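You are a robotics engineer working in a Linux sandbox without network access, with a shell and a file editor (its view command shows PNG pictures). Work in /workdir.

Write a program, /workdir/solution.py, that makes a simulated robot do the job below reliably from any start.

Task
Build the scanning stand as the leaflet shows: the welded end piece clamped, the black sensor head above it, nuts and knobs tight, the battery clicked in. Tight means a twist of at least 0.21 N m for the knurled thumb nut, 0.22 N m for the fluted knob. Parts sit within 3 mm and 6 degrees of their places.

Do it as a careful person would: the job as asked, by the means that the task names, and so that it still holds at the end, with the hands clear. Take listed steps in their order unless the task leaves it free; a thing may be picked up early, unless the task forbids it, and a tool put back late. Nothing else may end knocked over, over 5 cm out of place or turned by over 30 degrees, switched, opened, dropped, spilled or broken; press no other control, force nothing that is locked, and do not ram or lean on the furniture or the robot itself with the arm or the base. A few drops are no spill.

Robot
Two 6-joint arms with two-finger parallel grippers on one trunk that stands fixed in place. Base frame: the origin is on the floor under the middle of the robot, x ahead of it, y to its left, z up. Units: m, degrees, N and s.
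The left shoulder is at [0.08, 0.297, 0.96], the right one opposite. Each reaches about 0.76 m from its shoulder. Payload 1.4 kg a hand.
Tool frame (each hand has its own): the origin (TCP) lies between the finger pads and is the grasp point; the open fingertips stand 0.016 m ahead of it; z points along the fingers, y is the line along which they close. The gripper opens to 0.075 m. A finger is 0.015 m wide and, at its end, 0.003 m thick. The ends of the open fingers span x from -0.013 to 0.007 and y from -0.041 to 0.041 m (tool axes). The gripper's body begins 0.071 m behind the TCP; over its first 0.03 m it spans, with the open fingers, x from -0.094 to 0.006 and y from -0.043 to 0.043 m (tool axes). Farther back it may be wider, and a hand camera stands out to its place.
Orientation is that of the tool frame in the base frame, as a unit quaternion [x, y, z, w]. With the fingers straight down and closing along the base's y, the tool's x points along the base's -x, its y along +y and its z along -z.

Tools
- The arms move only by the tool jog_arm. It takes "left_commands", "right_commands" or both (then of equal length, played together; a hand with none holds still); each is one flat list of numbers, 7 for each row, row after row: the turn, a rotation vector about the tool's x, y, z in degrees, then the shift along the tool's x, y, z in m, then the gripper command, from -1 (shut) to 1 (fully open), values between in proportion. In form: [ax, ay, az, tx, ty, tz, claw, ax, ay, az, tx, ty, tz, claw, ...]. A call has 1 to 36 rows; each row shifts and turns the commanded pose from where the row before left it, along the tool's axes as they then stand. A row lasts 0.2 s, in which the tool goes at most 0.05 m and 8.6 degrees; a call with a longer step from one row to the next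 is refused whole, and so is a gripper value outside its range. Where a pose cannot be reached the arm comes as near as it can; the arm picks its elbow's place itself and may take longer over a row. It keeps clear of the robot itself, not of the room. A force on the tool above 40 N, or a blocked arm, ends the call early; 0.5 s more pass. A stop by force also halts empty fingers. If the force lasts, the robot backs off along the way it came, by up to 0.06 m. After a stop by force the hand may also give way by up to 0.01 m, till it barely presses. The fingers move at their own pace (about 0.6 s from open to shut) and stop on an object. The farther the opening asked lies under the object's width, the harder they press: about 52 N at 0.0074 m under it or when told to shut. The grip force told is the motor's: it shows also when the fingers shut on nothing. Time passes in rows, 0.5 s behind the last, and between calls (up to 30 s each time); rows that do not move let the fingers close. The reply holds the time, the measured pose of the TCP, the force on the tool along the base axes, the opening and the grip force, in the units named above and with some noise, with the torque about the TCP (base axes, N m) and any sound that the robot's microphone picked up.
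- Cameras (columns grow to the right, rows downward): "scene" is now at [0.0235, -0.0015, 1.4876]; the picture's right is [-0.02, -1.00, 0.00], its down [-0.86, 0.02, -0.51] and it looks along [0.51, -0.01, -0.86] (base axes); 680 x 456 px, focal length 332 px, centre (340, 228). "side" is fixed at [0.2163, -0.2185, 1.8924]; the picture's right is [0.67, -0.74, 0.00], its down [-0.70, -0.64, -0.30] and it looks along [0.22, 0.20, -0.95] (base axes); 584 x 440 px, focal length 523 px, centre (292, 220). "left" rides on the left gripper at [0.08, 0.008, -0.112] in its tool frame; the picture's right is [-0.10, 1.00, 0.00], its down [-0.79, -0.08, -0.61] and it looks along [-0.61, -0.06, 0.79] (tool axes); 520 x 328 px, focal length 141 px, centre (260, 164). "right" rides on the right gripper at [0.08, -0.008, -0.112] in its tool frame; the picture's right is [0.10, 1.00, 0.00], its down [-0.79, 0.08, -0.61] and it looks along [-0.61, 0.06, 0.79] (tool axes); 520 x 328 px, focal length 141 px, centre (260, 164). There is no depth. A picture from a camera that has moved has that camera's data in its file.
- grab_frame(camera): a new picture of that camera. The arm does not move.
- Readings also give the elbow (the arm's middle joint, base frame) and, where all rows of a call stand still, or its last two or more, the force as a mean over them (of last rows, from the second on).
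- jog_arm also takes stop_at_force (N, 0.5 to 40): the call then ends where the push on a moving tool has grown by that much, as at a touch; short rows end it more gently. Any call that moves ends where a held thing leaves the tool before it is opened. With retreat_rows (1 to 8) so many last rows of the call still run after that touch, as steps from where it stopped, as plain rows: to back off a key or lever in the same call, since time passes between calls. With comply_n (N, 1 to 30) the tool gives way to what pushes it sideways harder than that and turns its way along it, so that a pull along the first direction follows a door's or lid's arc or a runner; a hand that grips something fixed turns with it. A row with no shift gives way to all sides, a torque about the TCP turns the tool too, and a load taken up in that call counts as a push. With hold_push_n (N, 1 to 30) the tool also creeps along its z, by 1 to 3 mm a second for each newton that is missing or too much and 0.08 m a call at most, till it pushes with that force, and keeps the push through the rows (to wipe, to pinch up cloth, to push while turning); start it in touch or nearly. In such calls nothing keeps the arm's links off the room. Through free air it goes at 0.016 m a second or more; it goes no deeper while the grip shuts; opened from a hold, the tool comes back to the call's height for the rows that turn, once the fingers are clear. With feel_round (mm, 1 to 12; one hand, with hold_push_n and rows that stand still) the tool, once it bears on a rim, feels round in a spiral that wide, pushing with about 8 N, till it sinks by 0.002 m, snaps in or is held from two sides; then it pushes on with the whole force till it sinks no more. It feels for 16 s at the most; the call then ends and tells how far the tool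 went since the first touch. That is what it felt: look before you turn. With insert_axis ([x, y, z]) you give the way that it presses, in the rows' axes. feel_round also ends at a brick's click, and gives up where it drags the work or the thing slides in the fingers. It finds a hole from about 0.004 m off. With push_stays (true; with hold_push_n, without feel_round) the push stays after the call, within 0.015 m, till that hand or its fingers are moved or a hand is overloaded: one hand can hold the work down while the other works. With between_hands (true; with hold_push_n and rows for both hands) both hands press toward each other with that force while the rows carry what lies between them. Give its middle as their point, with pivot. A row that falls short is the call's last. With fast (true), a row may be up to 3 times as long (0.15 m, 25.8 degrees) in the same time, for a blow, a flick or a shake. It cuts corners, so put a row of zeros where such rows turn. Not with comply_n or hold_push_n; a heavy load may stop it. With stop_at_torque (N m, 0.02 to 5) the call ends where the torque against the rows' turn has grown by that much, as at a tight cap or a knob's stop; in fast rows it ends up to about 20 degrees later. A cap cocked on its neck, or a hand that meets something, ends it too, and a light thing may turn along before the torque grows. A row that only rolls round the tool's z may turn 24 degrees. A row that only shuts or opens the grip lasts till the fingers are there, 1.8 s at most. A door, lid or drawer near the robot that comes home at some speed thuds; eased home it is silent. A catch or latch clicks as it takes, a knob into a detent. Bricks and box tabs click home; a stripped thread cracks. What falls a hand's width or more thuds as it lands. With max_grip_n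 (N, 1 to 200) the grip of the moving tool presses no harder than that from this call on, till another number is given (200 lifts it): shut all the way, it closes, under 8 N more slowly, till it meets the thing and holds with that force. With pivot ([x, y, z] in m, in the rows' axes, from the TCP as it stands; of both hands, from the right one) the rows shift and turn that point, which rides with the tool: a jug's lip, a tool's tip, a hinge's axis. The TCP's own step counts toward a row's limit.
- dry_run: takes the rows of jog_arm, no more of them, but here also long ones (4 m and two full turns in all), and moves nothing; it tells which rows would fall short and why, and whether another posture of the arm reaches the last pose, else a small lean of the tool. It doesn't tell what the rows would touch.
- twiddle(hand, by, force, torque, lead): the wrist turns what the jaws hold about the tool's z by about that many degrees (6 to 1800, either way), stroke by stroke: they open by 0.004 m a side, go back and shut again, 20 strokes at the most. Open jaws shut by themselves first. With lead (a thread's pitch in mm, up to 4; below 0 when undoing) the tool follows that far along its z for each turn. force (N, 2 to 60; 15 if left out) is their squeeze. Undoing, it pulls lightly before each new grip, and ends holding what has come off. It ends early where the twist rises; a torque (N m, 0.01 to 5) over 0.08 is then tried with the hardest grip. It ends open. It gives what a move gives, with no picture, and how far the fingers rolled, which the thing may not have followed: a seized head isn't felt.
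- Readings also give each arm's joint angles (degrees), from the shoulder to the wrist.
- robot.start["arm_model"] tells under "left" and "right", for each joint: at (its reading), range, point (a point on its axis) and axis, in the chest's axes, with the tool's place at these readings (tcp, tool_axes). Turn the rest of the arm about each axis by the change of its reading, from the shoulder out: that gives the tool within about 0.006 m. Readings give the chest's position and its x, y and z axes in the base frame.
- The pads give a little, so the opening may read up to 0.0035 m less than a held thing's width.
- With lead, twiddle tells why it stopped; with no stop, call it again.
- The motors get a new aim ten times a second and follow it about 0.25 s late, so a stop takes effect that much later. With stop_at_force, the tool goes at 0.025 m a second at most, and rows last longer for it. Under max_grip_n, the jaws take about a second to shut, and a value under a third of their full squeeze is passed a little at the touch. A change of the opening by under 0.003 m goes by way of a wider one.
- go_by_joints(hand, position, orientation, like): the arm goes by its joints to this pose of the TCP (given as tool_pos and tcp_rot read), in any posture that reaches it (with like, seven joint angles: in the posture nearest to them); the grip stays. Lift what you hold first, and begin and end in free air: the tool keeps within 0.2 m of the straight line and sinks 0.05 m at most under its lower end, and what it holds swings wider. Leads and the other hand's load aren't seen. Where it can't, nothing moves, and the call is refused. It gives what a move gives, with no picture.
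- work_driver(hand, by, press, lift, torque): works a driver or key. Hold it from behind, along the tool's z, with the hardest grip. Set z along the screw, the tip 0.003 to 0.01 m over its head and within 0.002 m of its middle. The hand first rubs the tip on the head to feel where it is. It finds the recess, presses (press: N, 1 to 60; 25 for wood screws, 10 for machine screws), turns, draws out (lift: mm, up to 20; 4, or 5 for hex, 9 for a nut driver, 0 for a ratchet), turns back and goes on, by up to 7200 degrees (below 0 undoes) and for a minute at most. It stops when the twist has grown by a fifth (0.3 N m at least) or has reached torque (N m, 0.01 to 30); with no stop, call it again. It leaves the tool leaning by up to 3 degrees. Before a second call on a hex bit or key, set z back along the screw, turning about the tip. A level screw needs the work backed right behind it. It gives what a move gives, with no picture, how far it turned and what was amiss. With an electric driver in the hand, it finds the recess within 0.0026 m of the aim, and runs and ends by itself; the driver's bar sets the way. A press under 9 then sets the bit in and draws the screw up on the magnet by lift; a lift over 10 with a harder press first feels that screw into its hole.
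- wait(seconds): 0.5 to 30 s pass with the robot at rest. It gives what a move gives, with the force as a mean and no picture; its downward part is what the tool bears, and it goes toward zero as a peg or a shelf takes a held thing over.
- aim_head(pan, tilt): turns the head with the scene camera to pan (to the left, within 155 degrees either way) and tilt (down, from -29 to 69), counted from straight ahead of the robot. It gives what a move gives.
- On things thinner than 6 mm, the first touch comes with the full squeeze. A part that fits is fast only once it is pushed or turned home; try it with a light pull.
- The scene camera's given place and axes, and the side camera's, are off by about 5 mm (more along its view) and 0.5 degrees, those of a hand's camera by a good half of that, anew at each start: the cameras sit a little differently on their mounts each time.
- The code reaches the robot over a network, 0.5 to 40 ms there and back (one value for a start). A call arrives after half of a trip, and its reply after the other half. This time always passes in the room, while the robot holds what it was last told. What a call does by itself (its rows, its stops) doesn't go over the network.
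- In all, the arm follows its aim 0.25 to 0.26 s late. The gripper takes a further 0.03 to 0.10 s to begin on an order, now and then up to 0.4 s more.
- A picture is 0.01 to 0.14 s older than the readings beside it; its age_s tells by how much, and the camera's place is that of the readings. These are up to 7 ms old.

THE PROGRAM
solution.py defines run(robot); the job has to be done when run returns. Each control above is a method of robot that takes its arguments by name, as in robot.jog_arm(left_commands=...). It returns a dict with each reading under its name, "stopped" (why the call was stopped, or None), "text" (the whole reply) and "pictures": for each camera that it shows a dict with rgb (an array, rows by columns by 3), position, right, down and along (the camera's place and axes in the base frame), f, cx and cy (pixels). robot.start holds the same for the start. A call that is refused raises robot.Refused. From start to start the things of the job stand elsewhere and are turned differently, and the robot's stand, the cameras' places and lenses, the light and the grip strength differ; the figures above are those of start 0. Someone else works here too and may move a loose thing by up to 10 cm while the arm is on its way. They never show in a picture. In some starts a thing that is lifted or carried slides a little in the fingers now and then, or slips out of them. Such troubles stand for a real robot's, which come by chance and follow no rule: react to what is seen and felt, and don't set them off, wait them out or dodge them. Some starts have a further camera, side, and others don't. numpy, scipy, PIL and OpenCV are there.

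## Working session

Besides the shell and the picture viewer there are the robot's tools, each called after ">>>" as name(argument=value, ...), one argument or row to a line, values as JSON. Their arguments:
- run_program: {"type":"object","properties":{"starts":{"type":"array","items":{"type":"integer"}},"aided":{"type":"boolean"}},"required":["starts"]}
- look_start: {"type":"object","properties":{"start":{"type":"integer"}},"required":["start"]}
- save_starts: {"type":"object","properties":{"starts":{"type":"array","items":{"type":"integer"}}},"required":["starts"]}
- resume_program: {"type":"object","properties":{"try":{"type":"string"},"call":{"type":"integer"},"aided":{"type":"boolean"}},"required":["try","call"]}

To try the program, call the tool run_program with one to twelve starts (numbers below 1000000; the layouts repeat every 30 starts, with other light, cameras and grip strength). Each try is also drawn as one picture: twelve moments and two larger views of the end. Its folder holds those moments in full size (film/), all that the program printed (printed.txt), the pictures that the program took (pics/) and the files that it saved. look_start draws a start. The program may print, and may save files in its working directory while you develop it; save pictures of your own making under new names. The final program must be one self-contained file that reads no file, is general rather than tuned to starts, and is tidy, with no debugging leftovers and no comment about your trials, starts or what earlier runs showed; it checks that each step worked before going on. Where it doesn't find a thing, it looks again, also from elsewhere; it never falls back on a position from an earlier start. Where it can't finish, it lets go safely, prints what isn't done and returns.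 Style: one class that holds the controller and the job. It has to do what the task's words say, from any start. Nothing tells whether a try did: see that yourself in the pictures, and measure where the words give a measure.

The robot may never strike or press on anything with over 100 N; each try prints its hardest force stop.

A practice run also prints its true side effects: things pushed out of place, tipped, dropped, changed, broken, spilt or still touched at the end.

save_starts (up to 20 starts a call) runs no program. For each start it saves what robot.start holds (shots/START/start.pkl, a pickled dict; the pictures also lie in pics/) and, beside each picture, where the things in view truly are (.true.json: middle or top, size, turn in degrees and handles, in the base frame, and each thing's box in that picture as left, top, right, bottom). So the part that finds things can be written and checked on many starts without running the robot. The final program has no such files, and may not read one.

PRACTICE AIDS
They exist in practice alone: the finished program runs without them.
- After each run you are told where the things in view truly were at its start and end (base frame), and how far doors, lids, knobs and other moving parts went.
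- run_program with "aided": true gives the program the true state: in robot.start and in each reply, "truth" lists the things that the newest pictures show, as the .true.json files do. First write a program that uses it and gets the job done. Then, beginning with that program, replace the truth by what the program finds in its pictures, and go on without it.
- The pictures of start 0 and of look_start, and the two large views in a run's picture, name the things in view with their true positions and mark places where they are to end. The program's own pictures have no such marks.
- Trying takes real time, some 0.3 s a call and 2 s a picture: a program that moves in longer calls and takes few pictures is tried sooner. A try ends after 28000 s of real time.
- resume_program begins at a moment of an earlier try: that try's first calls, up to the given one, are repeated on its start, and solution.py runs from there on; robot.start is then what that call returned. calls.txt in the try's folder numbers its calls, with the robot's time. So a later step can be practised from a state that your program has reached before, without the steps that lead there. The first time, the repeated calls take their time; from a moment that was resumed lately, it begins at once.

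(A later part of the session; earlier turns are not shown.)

```bash
cd /workdir/dev; cat p70_motion.py p80_calib.py p81_find.py
```

```text
# -------------------------------------------------------------- the job

WIDE_OPEN = 0.075
MOVE_COST = 2.5
PUSH = 2.5
RUN_UP = 0.003
OVERHEAD = 0.085
FIRM_TWIST = 0.48
TALL = 0.06


class StandBuilder:
    """Finds the parts, and puts them together in the leaflet's order."""

    def __init__(self, robot):
        self.robot = robot
        self.mishaps = (RuntimeError, LookupError, ValueError, robot.Refused)
        self.chance = np.random.default_rng(0)
        self.fixtures = [(TABLE, ORIGIN), (PLATE, ORIGIN), (RACKS, ORIGIN)]
        self.trunk = []
        self.parts = []
        self.scene_pose = None
        self.lost_at = np.full(3, np.inf)
        self.carrier = ORIGIN
        self.clicked = False
        self.arms = [self.new_arm('left', 1), self.new_arm('right', -1)]
        self.read(robot.start)

    def new_arm(self, name, side):
        stand = pose((0.06, 0.3 * side, 0.96))
        return Record(name=name, side=side, stand=stand, foot=stand, mount=None, errors=USUAL,
                      spread=np.diag(DOUBT ** 2), joints=None, command=None, synced=False,
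                      drag=np.array([-DRAG, DRAG]), ways=np.zeros(6), opening=WIDE_OPEN,
                      part=None, hold=None)

    # ---------------------------------------------------------- moving

    def read(self, reply):
        """Takes the readings of a reply into the arms' state."""
        self.clicked |= 'snap' in reply.get('text', '').partition('heard')[2]
        for arm in self.arms:
            arm.angles = list(reply[f'{arm.name}_joint angles'])
            arm.gap = max(0.0, reply[f'{arm.name}_finger_gap'])
            arm.force = np.array(reply.get(f'{arm.name}_mean force')
                                 or reply[f'{arm.name}_wrist_force'])
            arm.moment = np.array(reply[f'{arm.name}_moment'])
            signs = (-arm.side, 1, 1, 1, arm.side, arm.side)
            tool = chain((np.delete(arm.angles, 2) - (0, 0, 90, 90, 90, 0)) * signs)[-1]
            tool[:3, 3] = reply[f'{arm.name}_tool_pos'] - arm.stand[:3, 3]
            before, arm.joints = arm.joints, joints_for(tool)
            if arm.command is None:
                arm.command, arm.synced = arm.joints, False
            if before is not None:
                self.forget(arm, np.exp(-np.abs(arm.joints - before).max() / 20))
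            arm.sides = np.tanh((arm.command - arm.joints) / DRAG * 2)
            self.locate(arm)
        return reply

    @staticmethod
    def locate(arm):
        arm.tool = true_tool(arm, arm.errors)
        arm.posture = arm.joints + joint_errors(arm.errors, arm.joints, arm.sides)
        if arm.part:
            arm.part.pose = arm.tool @ arm.hold

    @staticmethod
    def forget(arm, kept):
        """Lets the part of the hand's error that follows no rule fade to this share."""
        share = np.ones_like(DOUBT)
        share[WANDER] = kept
        arm.errors = arm.errors * share
        arm.spread = arm.spread * np.outer(share, share) + np.diag((1 - share ** 2) * DOUBT ** 2)

    def send(self, arm, commands, **options):
        """Plays these joint commands, one or more rows each; returns the last reply.

        A nearly straight elbow is moved slowly, since the hand then lags its readings.
        """
        if not arm.synced:
            self.sync(arm)
        commands = np.array([arm.command, *np.clip(commands, LOWEST - RESERVE, HIGHEST + RESERVE)])
        claw = float(np.clip(2 * arm.opening / WIDE_OPEN - 1, -1, 1))
        aims, rows = chain(commands)[-1], []
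        lags = np.abs(np.diff(straightness(commands[:, 2] - STRAIGHT))) * 14
        for aim, goal, lag in zip(aims, aims[1:], lags):
            count = 1 + int(max(np.linalg.norm(goal[:3, 3] - aim[:3, 3]) / 0.048, lag,
                                np.linalg.norm(turn_between(aim, goal)) / 8.4))
            steps = between(aim, goal, np.arange(count + 1) / count)
            rows += [[*turn_between(ORIGIN, change), *change[:3, 3], claw]
                     for change in inverse(steps[:-1]) @ steps[1:]]
        for first in range(0, len(rows), 36):
            flat = np.ravel(rows[first:first + 36]).tolist()
            reply = self.robot.jog_arm(**{f'{arm.name}_commands': flat}, **options)
            if reply['stopped']:
                break
        arm.command = None if reply['stopped'] else commands[-1]
        self.read(reply)
        if arm.part and arm.gap < max(arm.grip.width - 0.007, MM):
            part, arm.part = arm.part, None
            self.lose(part, 'slipped out of the fingers')
        return reply

    def sync(self, arm):
        """Gives the arm an absolute command, so that it is known where the next rows start."""
        aim = arm.stand @ chain(arm.command)[-1]
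        try:
            self.read(self.robot.go_by_joints(
                hand=arm.name, position=aim[:3, 3].tolist(), like=arm.angles,
                orientation=Rotation.from_matrix(aim[:3, :3]).as_quat().tolist()))
            arm.synced = True
        except self.robot.Refused:
            arm.synced = False

    @staticmethod
    def leads(arm, postures, ways):
        """How far the command must lead the readings, for friction and for what the hand holds."""
        lead = arm.drag.mean(0) + ways * (arm.drag[1] - arm.drag[0]) / 2
        if arm.part:
            kind = arm.part.kind
            lead = lead + strain(postures, apply(arm.hold, kind.shape.middle), kind.weight * Z)
        return lead

    def follow(self, arm, path, free=True, **options):
        """Moves through these true postures.

        In free air the friction is learnt from how far the joints trail at the end.
        """
        if leeway(arm, path[-1]) < min(leeway(arm, arm.posture), -4):
            raise RuntimeError(f'the {arm.name} arm does not reach so far')
        ways = []
        for step in np.diff(path, axis=0, prepend=[arm.posture]):
            arm.ways = np.clip(arm.ways + step / DRAG * 6, -1, 1)
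            ways.append(arm.ways)
        readings = path - joint_errors(arm.errors, path - arm.errors[OFFSET], np.array(ways))
        commands = readings + self.leads(arm, path, np.array(ways))
        reply = self.send(arm, [*commands, commands[-1]], **options)
        if free and reply['stopped']:
            raise RuntimeError(f"the {arm.name} arm was {reply['stopped']}")
        if free and np.linalg.norm((chain(readings[-1])[-1] - chain(arm.joints)[-1])[:3, 3]) > 0.03:
            arm.command, arm.synced = arm.joints, False
            raise RuntimeError(f'the {arm.name} arm fell short of its way')
        if free:
            weights = np.clip([-arm.ways, arm.ways], 0, 1)
            arm.drag = np.clip(arm.drag + 0.5 * weights * (readings[-1] - arm.joints),
                               [-2.5 * DRAG, -0.3 * DRAG], [0.3 * DRAG, 2.5 * DRAG])
        return reply

    def bear(self, arm, frame, force, rows=2):
        """Commands the held part to this pose, and so far beyond it as to exert this force."""
        tool = frame @ inverse(arm.hold)
        aim, lower = posture(arm, np.array([tool, shifted(tool, -2 * MM * Z)]))
        arm.ways = np.clip((lower - aim) / DRAG * 6, -1, 1)
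        command = (aim - joint_errors(arm.errors, arm.joints, arm.ways)
                   + self.leads(arm, aim, arm.ways)
                   + strain(aim, apply(arm.hold, arm.part.kind.tip), force))
        return self.send(arm, np.linspace(arm.command, command, rows + 1)[1:])

    def glide(self, arm, tool, step=0.012, **options):
        """Moves the tool straight to this pose."""
        count = 1 + int(max(np.linalg.norm(tool[:3, 3] - arm.tool[:3, 3]) / step,
                            np.linalg.norm(turn_between(arm.tool, tool)) / 6))
        tools = between(arm.tool, tool, np.arange(1, count + 1) / count)
        return self.follow(arm, posture(arm, tools), **options)

    def lift(self, arm, height, **options):
        self.glide(arm, self.stretched(arm, arm.tool, height * Z), **options)

    def open_to(self, arm, opening, **options):
        arm.opening = min(opening, WIDE_OPEN)
        return self.send(arm, [arm.command] * 2, **options)

    def bodies(self, arm=None, without=None, alone=False):
        """All that may stand in the way of this arm, or in a camera's view."""
        skipped = (without, arm and arm.part)
        return (self.fixtures + (self.trunk if arm else [])
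                + [(part.kind.shape, part.pose) for part in self.parts
                   if not any(part is other for other in skipped)]
                + [body for other in self.arms if other is not arm and not alone
                   for body in arm_bodies(other)])

    def travel(self, arm, tool):
        """Moves the tool to this pose, round everything on the bench."""
        self.sync(arm)
        corners = self.route(arm, tool)
        places = chain(corners)[-1][:, :3, 3]
        rows = np.maximum(np.linalg.norm(np.diff(places, axis=0), axis=1) / 0.04,
                          np.abs(np.diff(corners, axis=0)).max(1) / 8)
        marks = np.r_[0, np.cumsum(rows + 1e-6)]
        count = int(marks[-1]) + 4
        pace = np.minimum(np.minimum(np.arange(count), np.arange(count)[::-1]) + 1, 3)
        stops = np.cumsum(pace) / pace.sum() * marks[-1]
        self.follow(arm, np.stack([np.interp(stops, marks, one) for one in corners.T], 1))

    def route(self, arm, tool, strays=0):
        """The corners, as postures, of a short way with room to spare."""
        bodies, gap, load = self.bodies(arm), max(arm.gap, arm.opening), np.zeros((0, 4))
        if arm.part:
            points = apply(arm.hold, arm.part.kind.shape.marks)
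            load = np.c_[points, np.full(len(points), 2 * MM)]
        ends = np.array([arm.posture, posture(arm, tool)])
        at_ends = arm_room(arm, ends, gap, bodies, load)
        nodes = np.vstack([self.detours(arm, end, strays) for end in ends])
        nodes = np.r_[ends, nodes[arm_room(arm, nodes, gap, bodies, load) > 0.004]]
        places = chain(nodes)[-1][:, :3, 3]
        low = ramp(arm_room(arm, nodes, gap, bodies[:1], load, OVERHEAD), OVERHEAD, 0.04)
        lengths = (np.linalg.norm(places[:, None] - places, axis=2) + 0.03
                   + np.abs(nodes[:, None] - nodes).max(2) * 0.002)

        @cache
        def spare(first, second):
            count = 3 + int(lengths[first, second] / 0.012)
            postures = np.linspace(nodes[first], nodes[second], count)
            away = np.linalg.norm(chain(postures)[-1][:, None, :3, 3] - places[:2], axis=2)
            free = arm_room(arm, postures, gap, bodies, load)
            return np.where(free > (at_ends - MM + 0.15 * away).min(1), np.inf, free).min()

        for wanted in (0.022, 0.012, 0.004):
            costs = lengths + 2 * np.maximum(low[:, None], low) * apart(places[:, None], places)
            while True:
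                earlier = dijkstra(costs, indices=1, return_predecessors=True)[1]
                if earlier[0] < 0:
                    break
                way = [0]
                while way[-1] != 1:
                    way.append(earlier[way[-1]])
                tight = next((leg for leg in zip(way, way[1:]) if spare(*leg) < wanted), None)
                if tight is None:
                    return nodes[way]
                costs[tight] = costs[tight[::-1]] = 0
        if strays:
            raise LookupError(f'the {arm.name} arm finds no free way')
        return self.route(arm, tool, strays=60)

    def detours(self, arm, joints, strays):
        """Postures above and behind this one, also with the wrist straight, and some at random."""
        tool, plain = true_chain(arm, joints * [(1, 1, 1, 1, 1, 1), (1, 1, 1, 1, 0, 0)])[-1]
        shifts = pose([up * Z - back * spin(Z, joints[0])[:3, 0]
                       for up in (0.03, 0.08, 0.14, 0.21, 0.3) for back in (0, 0.04, 0.11, 0.22)])
        nudges = pose(self.chance.normal(-0.03 * Z, (0.03, 0.01, 0.02), (strays, 3)),
                      self.chance.normal(0, (5, 15, 5), (strays, 3)))
        postures = posture(arm, np.r_[shifts @ tool, shifts @ plain, tool @ nudges])
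        return postures[leeway(arm, postures) > 0]

    @staticmethod
    def stretched(arm, tool, shift):
        """This tool pose shifted by so much, or as far as the arm gets."""
        tools = pose(np.outer(np.linspace(0, 1, 13), shift)) @ tool
        return tools[np.cumprod(leeway(arm, posture(arm, tools[1:])) > -1.5).sum()]

    def parking(self, arm):
        return arm.foot @ chain(np.array([48 * arm.side, -3, 9, -42, 0, 0.0]))[-1]

    def park(self, arm):
        if np.linalg.norm(arm.tool[:3, 3] - self.parking(arm)[:3, 3]) > 0.04:
            self.travel(arm, self.parking(arm))

    # ----------------------------------------------------- calibrating

    def picture(self, camera):
        return view_of(self.robot.grab_frame(camera=camera)['pictures'][camera])

    def find_bench(self):
        """Clears the head camera's view, and finds the base plate in it."""
        for arm in self.arms:
            self.sync(arm)
            self.glide(arm, self.parking(arm), step=0.035)
        for tilt in (56, 50, 62):
            self.read(self.robot.aim_head(pan=0, tilt=tilt))
            view = self.picture('scene')
            guess = sweep(view, PLATE, pose((0.52, 0, 0.74)), (0.2, 0.3, 12))
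            best = fit([(view, [])], PLATE, guess, np.c_[LEVEL * 0.03, LEVEL_TURN * 5,
                                                         camera_freedom(view, guess[:3, 3])],
                       (5, 4, 3, 2, 2, 2), most=600)
            if best.found > 0.55:
                bench = pose(best.pose[:3, 3], heading(best.pose[:3, 0]) * Z)
                self.scene_pose = inverse(best.pose) @ view.pose
                for arm in self.arms:
                    arm.foot = inverse(bench) @ arm.stand
                    self.locate(arm)
                view.pose = self.scene_pose
                self.trunk = [(TRUNK, inverse(bench))]
                leaning = pose((0.22, 0, 0), 30 * Y)
                self.fixtures.append((LEAFLET, sweep(view, LEAFLET, leaning, (0.1, 0.2, 18))))
                return
        raise RuntimeError('the base plate is not to be seen')

    def learn(self, arm, view, screens, shape, camera_for, far=False):
        """Corrects the arm's errors by how a known shape shows in a picture of its camera.

        camera_for gives the camera's pose in the shape's axes for given errors.
        """
        view.pose = camera_for(arm.errors)
        values, vectors = np.linalg.eigh(arm.spread / np.outer(DOUBT, DOUBT))
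        root = DOUBT[:, None] * vectors * np.sqrt(values.clip(0, None))
        seeming = view.pose @ inverse(camera_for(arm.errors + 0.01 * root.T))
        turns = Rotation.from_matrix(seeming[:, :3, :3]).as_rotvec(degrees=True)
        freedom = 100 * np.c_[apply(seeming, shape.middle) - shape.middle, turns].T
        if far:
            best = search(view, screens, shape, ORIGIN, freedom)
        else:
            best = fit([(view, screens)], shape, ORIGIN, freedom, (5, 4, 3, 2, 2, 2), most=500)
        if best.count < 100 or best.found < 0.6 or np.linalg.norm(best.amounts) > 8:
            return False
        arm.errors = arm.errors + root @ best.amounts
        arm.spread = root @ np.linalg.solve(np.eye(len(root)) + best.told / 2, root.T)
        view.pose = camera_for(arm.errors)
        return True

    def look(self, arm, far=False):
        """A picture from the hand, whose pose is corrected by what shows of the stand."""
        def on_hand(errors):
            return arm.mount @ small_motion(errors[..., MOUNT])

        view = self.picture(arm.name)
        if arm.mount is None:
            arm.mount = inverse(arm.stand @ chain(arm.joints)[-1]) @ view.pose
        if far:
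            self.learn(arm, view, [], finger_outline(arm.gap), on_hand, far)
        self.forget(arm, 0.97)
        marks = [part for part in self.parts if part.seat is not None and part.name in CARRIERS]
        stand = joined(PLATE, *[moved(part.kind.shape, part.pose) for part in marks])
        screens = [(shape, frame) for shape, frame in self.bodies(arm)[2:] + arm_bodies(arm)[-1:]
                   if not any(frame is part.pose for part in marks)]
        if arm.part:
            screens.append((arm.part.kind.shape, arm.part.pose))
        view.anchored = self.learn(arm, view, screens, stand,
                                   lambda errors: true_tool(arm, errors) @ on_hand(errors), far)
        self.locate(arm)
        view.robot = [body for one in self.arms for body in arm_bodies(one)[-(one is arm):]]
        return view

    def overview(self):
        """A picture from the head, with the arms out of the way."""
        for arm in self.arms:
            self.park(arm)
        view = self.picture('scene')
        view.pose = self.scene_pose
        view.robot = [body for arm in self.arms for body in arm_bodies(arm)]
        return view

    def viewpoints(self, arm, target, nearest, farthest, margin=0.025, without=None):
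        """Tool poses, with room round them, from which the hand's camera sees this point."""
        count, uniform = 5000, self.chance.uniform
        swing = heading(target - arm.foot[:3, 3])
        tools = (spin(Z, swing + uniform(-80, 80, count)) @ spin(Y, uniform(-80, 0, count))
                 @ spin(Z, uniform(-90, 90, count)) @ FINGERS_DOWN)
        rays = unit(np.c_[uniform(-0.42, -0.1, count), uniform(-0.5, 0.5, count), np.ones(count)])
        spots = EYE + rays * uniform(nearest, farthest, (count, 1))
        tools = shifted(tools, target - np.einsum('nij,nj->ni', tools[:, :3, :3], spots))
        tools = tools[(leeway(arm, posture(arm, tools)) > 12) & (tools[:, 2, 3] > OVERHEAD)][:500]
        bodies = self.bodies(arm) + [(TABLE, pose((OVERHEAD - 0.02 - margin) * Z))]
        tools = tools[arm_room(arm, posture(arm, tools), WIDE_OPEN, bodies, enough=0.07) > margin]
        seen = sum(~hidden(spot, apply(tools, EYE), self.bodies(arm, without), 0)
                   for spot in target + rim(12, 5, count=4) * MM)
        return tools[seen >= min(seen.max(initial=0), 3)]

    def calibrate(self, arm):
        """Looks at the base plate from unlike postures till the arm's errors are known."""
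        seen = []
        for _ in range(16):
            tools = self.viewpoints(arm, 0.03 * Z, 0.2, 0.36, 0.03 if seen else 0.06)
            eyes = apply(tools, EYE)
            bent = posture(arm, tools)[:, 2] > STRAIGHT + 40 * (len(seen) < 3)
            tools = tools[bent & (angle(eyes, Z) < (65 if seen else 50))]
            postures = posture(arm, tools)
            if seen:
                merit = np.linalg.norm((postures[:, None] - seen) * (3, 1, 1, 1, 1, 0.5),
                                       axis=2).min(1)
            else:
                merit = -np.abs(postures[:, 4:]).sum(1)
            self.travel(arm, tools[np.argmax(merit)])
            if self.look(arm, far=True).anchored:
                seen.append(postures[np.argmax(merit)])
            if len(seen) == 7:
                return self.park(arm)
        raise RuntimeError(f'the {arm.name} camera does not find the base plate')

    # --------------------------------------------------- finding parts

    def shots(self, views, without=None):
        """Each view with its colour evidence and with what may hide a part in it."""
        known = self.fixtures[3:] + [(part.kind.shape, part.pose) for part in self.parts
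                                     if part is not without]
        shots = []
        for view in views:
            screens = self.fixtures[1:3] + known + view.robot
            if view.colours is None:
                view.colours = colour_maps(view, screens)
            shots.append((view, evidence(view, known + view.robot), screens))
        return shots

    def lacking(self, name):
        return len(KINDS[name].seats) - sum(part.name == name for part in self.parts)

    def spot(self, views, centre, reach, wanted, least=LIKELY):
        """Adds the parts of the wanted kinds that show within reach of the centre."""
        def add(name, score, frame):
            self.parts.append(Record(name=name, kind=KINDS[name], pose=frame, seat=None,
                                     berthed=False, score=score + 0.5 * len(views)))

        for frame in POST_RACK if 'square post' in wanted else ():
            vacant = all(apart(part.pose[:3, 3], frame[:3, 3]) > 0.015 for part in self.parts)
            if vacant and apart(frame[:3, 3], centre) < reach:
                score, frame = settled(self.shots(views), KINDS['square post'], frame)
                if score > 0.2:
                    add('square post', score + 1, frame)
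        for names in SEARCH_ORDER:
            names = [name for name in names
                     if name in wanted and (self.lacking(name) or name != 'square post')]
            shots, found, taken = names and self.shots(views), [], []
            for name in names:
                kind = KINDS[name]
                for blob in blobs(*shots[0][:2], kind, centre, reach)[:len(kind.seats) * 5 - 2]:
                    score, frame = best_pose(shots, kind, *blob)
                    size = cover(views[0], [(kind.shape, frame)], kind.colour).sum() + 1
                    if score > least:
                        found.append((score + 0.3 * np.log(size), score, frame, name))
            for _, score, frame, name in sorted(found, key=lambda one: -one[0]):
                body = [(KINDS[name].shape, frame)]
                mask = cover(views[0], body)
                if (mask & cover(views[0], taken)).sum() < 0.35 * mask.sum():
                    add(name, score, frame)
                    taken += body
            for name in names:
                while self.lacking(name) < 0:
                    self.drop_from_list(min(self.loose(name), key=lambda part: part.score))

    def loose(self, name=None):
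        return [part for part in self.parts if part.seat is None and name in (None, part.name)
                and not any(part is arm.part for arm in self.arms)]

    def drop_from_list(self, part):
        self.parts = [other for other in self.parts if other is not part]

    def lose(self, part, how):
        """Notes that a part has to be looked for anew, and ends the step under way."""
        self.drop_from_list(part)
        self.lost_at = middle_of(part)
        raise RuntimeError(f'the {part.name} {how}')

    def shows(self, views, part):
        """How much the views look like the part where it is thought to be."""
        return settled(self.shots(views, part), part.kind, part.pose)[0]

    def renew(self, views, centre, reach):
        """Finds the loose parts round this point afresh; hidden ones are kept as they were."""
        stale = [part for part in self.loose() if apart(middle_of(part), centre) < reach]
        for part in stale:
            self.drop_from_list(part)
        colours = [part.kind.colour for part in stale]
        self.spot(views, centre, reach + 0.02, [name for name in KINDS if self.lacking(name)
                                                or KINDS[name].colour in colours])
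        for part in stale:
            alone = all(apart(middle_of(part), middle_of(other)) > 0.02 for other in self.loose())
            if alone and self.lacking(part.name) and self.shows(views, part) > -0.35:
                part.score = 0
                self.parts.append(part)

    def measure(self, views, part):
        """Fits a part closely, and lets it lean or stand higher if the views ask for that."""
        shots = self.shots(views, part)
        score, part.pose = settled(shots, part.kind, part.pose, tip=0.3)
        free_score, free = settled(shots, part.kind, part.pose, tip=15, rise=10 * MM)
        free_score, free = settled(shots, part.kind, free, tip=15, rise=10 * MM)
        if free_score > score and angle(free[:3, 2], part.pose[:3, 2]) > 4:
            part.pose = free

    def take_turn(self, arm):
        """Gets the other arm out of this one's way."""
        for other in self.arms:
            if other is not arm:
                self.park(other)

    def close_views(self, point, size, without=None):
        """Two pictures of a place, from unlike sides, by the nearer hand."""
        arm = min(self.arms, key=lambda one: apart(one.foot[:3, 3], point))
        self.take_turn(arm)
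        arm.opening, views = WIDE_OPEN, []
        tools = np.vstack([self.viewpoints(arm, point, near + size, near + size + 0.08,
                                           without=without) for near in (0.13, 0.21, 0.29)])
        if not len(tools):
            raise LookupError('no hand can look there')
        eyes = apply(tools, EYE) - point
        cost = (np.abs(angle(eyes, Z) - 33) / 20 + np.linalg.norm(eyes, axis=1) * 12
                + np.abs(posture(arm, tools) - arm.posture).max(1) / 150)
        for _ in range(2):
            best = np.argmin(cost)
            self.travel(arm, tools[best])
            views.append(self.look(arm))
            cost += 3 * ramp(angle(eyes, eyes[best]), 50, 0)
        return views

    def survey(self, name):
        """Looks for a missing part with the head, then with the hands where least has been seen."""
        spots = corners_of(np.arange(-0.21, 0.36, 0.02), np.arange(-0.6, 0.61, 0.02), (0.02,))
        spots[:, 2] += ground_height(spots)
        spots = spots[on_table(spots, 0)
                      & ~hidden(self.scene_pose[:3, 3], spots, self.fixtures[3:], 0)]
        doubt, missing = 1.0 + 5 * (apart(spots, self.lost_at) < 0.12), self.lacking(name)
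        views, centre, reach, followed = [self.overview()], 0.1 * X, 0.64, []
        for _ in range(16):
            for view in views:
                known = len(self.parts)
                self.spot([view], centre, reach, [name], least=0.25)
                for hint in self.parts[known:]:
                    self.drop_from_list(hint)
                    if all(apart(middle_of(hint), one) > 0.025 for one in followed):
                        followed.append(middle_of(hint))
                        with suppress(LookupError):
                            self.inspect(hint)
                if self.lacking(name) < missing:
                    return
                doubt[in_picture(view, project(view, spots)[0]) & (apart(spots, centre) < reach)
                      & ~hidden(view.pose[:3, 3], spots, self.bodies(alone=True) + view.robot,
                                0.004)] *= 0.15
            centre = spots[np.argmax((apart(spots[:, None], spots) < 0.08) @ doubt)]
            doubt[apart(spots, centre) < 0.08] *= 0.3
            views, reach = [], 0.2
            with suppress(LookupError):
                views = self.close_views(centre, 0.06)
        raise LookupError(f'a {name} is nowhere to be seen')

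    def inspect(self, part):
        """The part as it shows now, from close by, where it was last seen."""
        middle = middle_of(part)
        views = self.close_views(middle + 0.01 * Z, part.kind.shape.radius, part)
        if part.berthed and self.shows(views, part) > 0.45:
            self.measure(views, part)
            return part
        self.drop_from_list(part)
        self.renew(views, middle, 0.06)
        if self.lacking(part.name):
            self.spot(views[::-1], middle, 0.05, [part.name], least=0.5)
        for fresh in sorted(self.loose(part.name), key=lambda one: apart(middle_of(one), middle)):
            if apart(middle_of(fresh), middle) < 0.04:
                self.measure(views, fresh)
                return fresh
        self.lost_at = middle
        raise LookupError(f'the {part.name} is not where it was')

    def find(self, name, near):
        """The loose part of this kind that lies nearest to a point, freshly measured."""
        if self.lacking(name):
            self.survey(name)
        return self.inspect(min(self.loose(name), key=lambda one: apart(middle_of(one), near)))
```

```bash
cd /workdir/dev; cat p82_plan.py p83_handle.py p84_insert.py
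```

```text
    # -------------------------------------------------------- planning

    def pose_costs(self, arm, tools, width, lift, bodies):
        """How awkward it is to grip at each of these tool poses and to come and go from above."""
        costs = np.full(len(tools), np.inf)
        postures = posture(arm, np.array([shifted(tools, up * Z)
                                          for up in (0, 6 * MM, lift / 2, lift)]))
        within = leeway(arm, postures).min(0) > 0
        if within.any():
            postures = postures[:, within]
            free = arm_room(arm, postures, width + 10 * MM, bodies, enough=0.016)
            cost = (3 * ramp(free[1:].min(0), 0.016, 0) ** 3
                    + 2 * ramp(leeway(arm, postures).min(0), 15, 0) ** 2
                    + 2 * ramp(postures[..., 2].min(0) - STRAIGHT, 45, 5) ** 2)
            costs[within] = np.where(free.min(0) > 0.8 * MM, cost, np.inf)
        return costs

    def grip_costs(self, arm, part, frame, grips, fussy=1):
        """For each grip on the part at this pose, the least cost and the tool's pose for it."""
        bodies, lift = self.bodies(arm, part, alone=True), part.kind.depth + 0.01
        tools = frame @ part.kind.twins @ np.array([grip.tool for grip in grips])[:, None]
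        costs = np.zeros(tools.shape[:2]) + [[grip.cost] for grip in grips]
        for width in {grip.width for grip in grips}:
            alike = [grip.width == width for grip in grips]
            costs[alike] += self.pose_costs(arm, tools[alike].reshape(-1, 4, 4), width, lift,
                                            bodies).reshape(sum(alike), -1)
        sight = angle(apply(tools, EYE) - frame[:3, 3], Z)
        costs += fussy * ((sight - 35) / 45) ** 2 + (angle(tools[..., :3, 2], -Z) / 70) ** 2
        return costs.min(1), tools[np.arange(len(grips)), costs.argmin(1)]

    def stations(self, part, rests, count=9):
        """Free poses, on the table or the plate, in which the part can rest for a new grip."""
        shape, bodies = part.kind.shape, self.bodies(None, part, alone=True)
        spots = corners_of(np.arange(-0.185, 0.2, 0.015), np.arange(-0.54, 0.55, 0.015), (0,))
        spots += self.chance.uniform(-0.007, 0.007, 3)
        spots[:, 2] = ground_height(spots)
        free, stations = np.zeros(len(spots)), []
        for level in (0, DECK * MM):
            on = np.isclose(spots[:, 2], level)
            free[on] = room(spots[on, None] + np.outer((0.004, 0.025, 0.05), Z), 0,
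                            higher_than(level, bodies), 0.12)
        merit = (np.minimum(free, shape.radius + 0.025) - 0.05 * apart(spots, -0.08 * X)
                 + self.chance.uniform(0, 0.002, len(spots)))
        rims = spots[:, None] + rim(20, 0, count=8) * MM
        merit[(np.ptp(ground_height(rims), axis=1) > 0) | ~on_table(spots, -0.04)] = -1
        for _ in range(count):
            spot = spots[np.argmax(merit)]
            merit[apart(spots, spot) < 0.075] = -1
            frames = shifted(np.array([frame for frame, _ in rest_poses(part.kind, rests, 22.5)]),
                             spot)
            points = apply(frames, shape.points)
            feet = points[..., 2] < spot[2] + MM
            borne = (np.isclose(ground_height(points), spot[2]) & on_table(points, -0.012)
                     & (apart(points[..., None, :], UNEVEN).min(-1) > 0.008))
            spare = room(apply(frames, shape.marks), 0, higher_than(spot[2], bodies))
            costs = 1 - 30 * spare + 2 * (frames[:, 2, 2] < 0.9) + 5 * (points[..., 2].max(1) > 0.1)
            new = np.abs(points - apply(part.pose, shape.points)).max((1, 2)) > 0.015
            firm = (borne | ~feet).all(1) & (spare > 0.008) & new
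            stations += [Record(pose=frame, depth=0, seat=None, cost=cost)
                         for frame, cost in zip(frames[firm], costs[firm])]
        return stations

    def holders(self, part):
        """Empty holes of the plate, or the rack, in which the part can wait for a new grip."""
        frames, depth = [], part.kind.depth
        if part.name in PEGS:
            frames = pose(np.c_[SPARE_HOLES, [PEG_FOOT] * 4] * MM)
        elif part.name == 'square post':
            frames = part.kind.seats
        elif part.name == 'sensor bridge':
            frames, depth = [BRIDGE_RACK], 0
        return [Record(pose=frame, depth=depth, seat=None, cost=0) for frame in frames
                if all(apart(other.pose[:3, 3], frame[:3, 3]) > 0.02 for other in self.parts)]

    def move(self, arm, part, grip, target):
        """The move of a part to a target with this grip, with the part's pose at both ends."""
        start, end = (self.grip_costs(arm, part, frame, [grip], fussy)[1][0]
                      @ inverse(grip.tool) for frame, fussy in ((part.pose, 0.5), (target.pose, 1)))
        return Record(arm=arm, grip=grip, start=start, end=end, depth=target.depth,
                      seat=target.seat)

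    def plan(self, part, goal):
        """The first move on the cheapest way of a part to its goal, with new grips in between."""
        kind, targets = part.kind, [Record(pose=part.pose, cost=0)]
        costs = [[self.grip_costs(arm, part, part.pose, kind.grips, 0.5)[0] for arm in self.arms]]
        stages = ((lambda: [goal], 2.2 * MOVE_COST),
                  (lambda: self.holders(part) or self.stations(part, kind.rests[:1]),
                   6 * MOVE_COST),
                  (lambda: self.stations(part, kind.rests[:2]), np.inf),
                  (lambda: self.stations(part, kind.rests), np.inf))
        for more, enough in stages if np.min(costs) < np.inf else ():
            targets += more()
            costs += [[self.grip_costs(arm, part, one.pose, kind.grips)[0] for arm in self.arms]
                      for one in targets[len(costs):]]
            table = np.array(costs)
            moves = np.array([(table + row).min((1, 2)) + MOVE_COST + one.cost
                              for row, one in zip(table, targets)])
            total, then = dijkstra(moves, indices=1, return_predecessors=True)
            if total[0] < enough:
                arm, grip = np.unravel_index((table[0] + table[then[0]]).argmin(), table.shape[1:])
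                return self.move(self.arms[arm], part, kind.grips[grip], targets[then[0]])
        return None


    # -------------------------------------------------------- handling

    def approach(self, arm, tool, within=0.8 * MM):
        """Glides to a pose, and makes up for what friction leaves undone."""
        outward = 0.004 * unit((tool - arm.foot)[:3, 3] * (1, 1, 0))
        tool = self.stretched(arm, shifted(tool, -outward), outward)
        for _ in range(3):
            self.glide(arm, tool)
            if np.linalg.norm(arm.tool[:3, 3] - tool[:3, 3]) < within:
                break

    def track(self, arm, part):
        """Looks whether a part is still where it was, and refines its pose."""
        shots = self.shots([self.look(arm)], part)
        turn = 0.01 if part.kind.round and abs(part.pose[2, 2]) > 0.95 else 2
        best = fit([shots[0][::2]], part.kind.shape, part.pose,
                   np.diag([2 * MM, 2 * MM, MM, 0.3, 0.3, turn]), (5, 4, 3, 2, 2, 2))
        if best.count > 30 and likeness(*shots[0][:2], part.kind, best.pose, shots[0][2])[0] < 0:
            self.lose(part, 'has been moved')
        part.pose = best.pose
        return best

    def grasp(self, part, move):
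        arm, grip, part.pose = move.arm, move.grip, move.start
        self.take_turn(arm)
        tool, bodies = part.pose @ grip.tool, self.bodies(arm, part)
        out = way_out(part, grip)
        hover = self.stretched(arm, tool, max(top_of(part) + 0.022 - tool[2, 3], 0.025) * out)
        way = posture(arm, between(tool, hover, (0, 0.5, 1)))
        arm.opening = max((min(grip.width + more * MM, WIDE_OPEN) for more in (24, 17, 10)),
                          key=lambda gap: arm_room(arm, way, gap, bodies, enough=0.005).min() // MM)
        self.travel(arm, hover)
        for short in (0.008 if grip.firm else 0.025, 0):
            self.track(arm, part)
            self.approach(arm, shifted(part.pose @ grip.tool, short * out),
                          1.5 * MM + short * grip.firm)
        self.open_to(arm, 0, max_grip_n=200)
        if abs(arm.gap - grip.width + MM) > 0.005:
            self.lose(part, 'is not between the fingers')
        hold = inverse(arm.tool) @ part.pose
        point, across = apply(hold, grip.point), hold[:3, :3] @ grip.tool[:3, 1]
        centring = pose(-point[1] * Y, unit(np.cross(across, Y)) * angle(across, Y))
        arm.part, arm.hold, arm.grip = part, about(point, centring) @ hold, grip

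    def pick(self, part, move):
        self.grasp(part, move)
        self.lift(move.arm, part.kind.depth + 0.01, step=0.008)

    def check_hold(self, arm, slack=1.0):
        """Looks how the part sits in the fingers; its distance from the camera does not show."""
        part, view = arm.part, self.look(arm)
        axes, freedom = arm.tool[:3, :3], np.zeros((6, 5))
        turns = axes * (0.6, 2.0, 0.01 if part.kind.round else 0.5)
        lever = middle_of(part) - apply(part.pose, arm.grip.point)
        freedom[:3, 0] = unit(np.cross(axes[:, 1], middle_of(part) - view.pose[:3, 3])) * 1.5 * MM
        freedom[:3, 1] = axes[:, 1] * 0.5 * MM
        freedom[:, 2:] = np.r_[np.cross(np.radians(turns.T), lever).T, turns]
        down, fits = unit(axes[:, 1] * axes[2, 1] - Z), []
        shape, screens = part.kind.shape, view.robot + self.bodies(arm)[1:]
        for slide in np.arange(0, min(0.32 * shape.radius, 0.025), 0.003):
            one = fit([(view, screens)], shape, shifted(part.pose, slide * down), freedom * slack,
                      (5, 4, 3, 2, 2, 2))
            edges = outline(view, shape, one.pose, screens)
            support = edge_support(view, one.pose, *edges) if len(edges[0]) else 0
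            fits.append((one.count * (one.found + support - 1) - slack * one.amounts @ one.amounts
                         - 8 * (slide > 0), one))
        best = max(fits, key=lambda one: one[0])[1]
        arm.hold = inverse(arm.tool) @ best.pose
        self.locate(arm)
        return best

    def carry(self, arm, frame, height, **options):
        """Glides the held part to this height over a pose."""
        self.glide(arm, shifted(frame, height * Z) @ inverse(arm.hold), step=0.004, **options)

    def lay_down(self, arm, goal):
        self.carry(arm, goal, 0.005)
        self.carry(arm, goal, 0, free=False)
        self.bear(arm, shifted(goal, offset(arm.part, goal)), -1.5 * Z)
        if offset(arm.part, goal)[2] > 0.009:
            raise RuntimeError(f'the {arm.part.name} cannot be set down here')

    def place(self, move):
        """Ends a move; a part that slips out at its goal is looked for there first."""
        arm, part = move.arm, move.arm.part
        self.check_hold(arm)
        tool = move.end @ inverse(arm.hold)
        self.travel(arm, self.stretched(arm, tool, (move.depth + 0.012) * Z))
        self.check_hold(arm)
        try:
            (self.insert if move.depth else self.lay_down)(arm, move.end)
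            self.release(arm)
        finally:
            if not arm.part:
                self.drop_from_list(part)
                self.parts.append(part)
                part.pose, part.berthed = move.end, move.depth > 0
        if move.seat is not None:
            self.confirm(arm, part)
            part.seat = move.seat

    def sitting(self, views, part):
        """The part's measured pose if the views show it where it is meant to be, else None."""
        shots = self.shots(views, part)
        best = fit([shot[::2] for shot in shots], part.kind.shape, part.pose,
                   np.diag([1.5 * MM, 1.5 * MM, 3 * MM, 2, 2, 0.01 if part.kind.round else 2]),
                   (5, 4, 3, 2, 2, 2))
        score = np.mean([likeness(view, maps, part.kind, best.pose, screens)[0]
                         for view, maps, screens in shots])
        near = (np.linalg.norm(apply(best.pose, part.kind.shape.middle) - middle_of(part)) < 0.004
                and np.linalg.norm(turn_between(part.pose, best.pose)) < 5.5)
        self.note = score, best
        return best.pose if near and score > 0.1 else None

    def confirm(self, arm, part):
        """Looks whether a part sits in its seat; one that carries others is measured for them."""
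        if part.name == 'battery' and self.clicked:
            return
        if part.name not in CARRIERS and self.sitting([self.look(arm)], part) is not None:
            return
        seen = self.sitting(self.close_views(middle_of(part), part.kind.shape.radius, part), part)
        if seen is None:
            raise RuntimeError(f'the {part.name} does not sit in its place')
        if part.name in CARRIERS:
            level = pose((seen - part.pose)[:3, 3] * (1, 1, 0), turn_between(part.pose, seen) * Z)
            change = about(part.pose[:3, 3], level)
            part.pose, self.carrier = change @ part.pose, change @ self.carrier

    def release(self, arm):
        part = arm.part
        self.bear(arm, part.pose, 0 * Z)
        arm.part = None
        self.open_to(arm, arm.gap + 0.012)
        clear = np.clip(top_of(part) + 0.022 - arm.tool[2, 3], 0.02, 0.04)
        self.glide(arm, self.stretched(arm, arm.tool, clear * way_out(part, arm.grip)))

    def put_down(self, arm):
        """Sets the held part down at the handiest free place."""
        part = arm.part
        targets = self.holders(part) + self.stations(part, part.kind.rests[:2])
        grip = Record(**{**vars(arm.grip), 'tool': inverse(arm.hold)})
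        costs = [self.grip_costs(arm, part, one.pose, [grip])[0][0] + one.cost
                 + self.chance.uniform(0, 2) for one in targets]
        self.place(self.move(arm, part, grip, targets[np.argmin(costs)]))

    # ------------------------------------------------------- inserting

    def leaning(self, arm, mouth):
        """A way to stroke the held part over the mouth, and its leaning pose there."""
        kind = arm.part.kind
        ways = kind.ways @ mouth[:3, :3].T
        frames = about(apply(mouth, kind.tip), pose(turn=np.cross(Z, ways) * kind.lean)) @ mouth
        costs = self.pose_costs(arm, frames @ inverse(arm.hold), arm.grip.width - 0.008, 0.01,
                                self.bodies(arm)).clip(None, 9)
        costs -= 0.01 * leeway(arm, posture(arm, frames @ inverse(arm.hold)))
        lever = np.linalg.norm(arm.grip.point - kind.tip)
        costs += np.abs(ways @ arm.tool[:3, 0]) * lever / 0.05
        best = np.argmin(costs + self.chance.uniform(0, 0.7, len(ways)) * (costs < 8))
        return ways[best], frames[best]

    def hook(self, arm, mouth):
        """Strokes the leaning part over the mouth till it catches; False if it slides past."""
        part = arm.part
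        way, frame = self.leaning(arm, mouth)
        start = shifted(frame, -RUN_UP * way)
        self.carry(arm, start, 0.009)
        self.carry(arm, start, 0.005, free=False)
        self.check_hold(arm, 0.5)
        self.carry(arm, start, 0, free=False)
        for pull in np.arange(0, 4.6, 0.5):
            off = offset(part, frame)
            if off[2] < -0.004:
                break
            if off @ way > 0.004 + pull * MM:
                return False
            ahead = unit((max(off @ way, 0) + 0.005) * way - off * (1, 1, 0))
            self.bear(arm, shifted(frame, off), pull * ahead - PUSH * Z)
        return True

    def sink(self, arm, goal, strokes=10):
        """Presses the held part down upright, and works it to and fro wherever it sticks."""
        part, before, stuck = arm.part, np.inf, 0
        while stuck < strokes:
            off = offset(part, goal)
            if off[2] < 0:
                return
            stuck = stuck + 1 if off[2] > before - MM else 0
            before, pull = min(before, off[2]), min(0.7 * stuck, 3)
            way = unit((self.chance.normal(0, 0.5 * MM, 3) - off) * (1, 1, 0))
            twist = about(apply(goal, part.kind.tip), spin(Z, pull * self.chance.uniform(-1, 1)))
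            self.bear(arm, shifted(twist @ goal, off), pull * way - (PUSH + 1) * Z, 3)

    def snap(self, arm, goal):
        """Presses the held part down harder and harder, rocking it, till it clicks home."""
        frame = shifted(goal, offset(arm.part, goal))
        for force in range(8, 25, 2):
            rock = pose(turn=self.chance.uniform(-1, 1, 3) * (force - 8) / 5)
            if not self.clicked:
                self.bear(arm, frame @ rock, self.chance.uniform(-1, 1, 3) - force * Z, 3)
        self.bear(arm, frame, 0 * Z)

    def level(self, arm, goal):
        """Lets the held part settle in the mouth of its seat, and grips it anew."""
        self.open_to(arm, arm.gap + 0.007)
        self.open_to(arm, 0)
        arm.hold = inverse(arm.tool) @ shifted(goal, 0.002 * Z)
        self.locate(arm)
        self.check_hold(arm)

    def insert(self, arm, goal):
        """Works the held part into its seat, and looks whether it is down."""
        part, self.clicked = arm.part, False
        for attempt in range(6):
            aside = self.chance.normal(0, min(0.5 * attempt, 1.2) * MM, 3) * (1, 1, 0)
            mouth = shifted(goal, aside + part.kind.depth * Z)
            if not part.kind.lean:
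                self.carry(arm, mouth, 0.005)
                self.check_hold(arm, 0.5)
                self.carry(arm, mouth, 0, free=False)
            if not part.kind.lean or self.hook(arm, mouth):
                self.sink(arm, goal)
            self.bear(arm, shifted(goal, offset(part, goal)), -PUSH * Z, 3)
            self.check_hold(arm, 0.5)
            off = offset(part, goal)
            sight = unit(middle_of(part) - apply(arm.tool, EYE))
            height = off[2] - sight[2] * (off[:2] @ sight[:2]) / (sight[:2] @ sight[:2] + 0.3)
            centred = apart(off, 0) < 0.0065
            if part.name == 'battery':
                if centred:
                    self.snap(arm, goal)
                if centred and not self.clicked and height < 0.005:
                    self.level(arm, goal)
                    self.snap(arm, goal)
                if self.clicked:
                    return
            elif centred and height < max(0.0025, min(attempt, 2) * part.kind.depth / 4):
                self.bear(arm, shifted(goal, off), -8 * Z, 3)
                return
            over = off[2] - part.kind.depth
            if abs(over) < 0.005:
                arm.hold = inverse(arm.tool) @ shifted(part.pose, -0.7 * over * sight / sight[2])
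            self.lift(arm, 0.01 - min(over, 0), step=0.004, free=False)
            self.sync(arm)
        raise RuntimeError(f'the {part.name} does not go into its seat')
```

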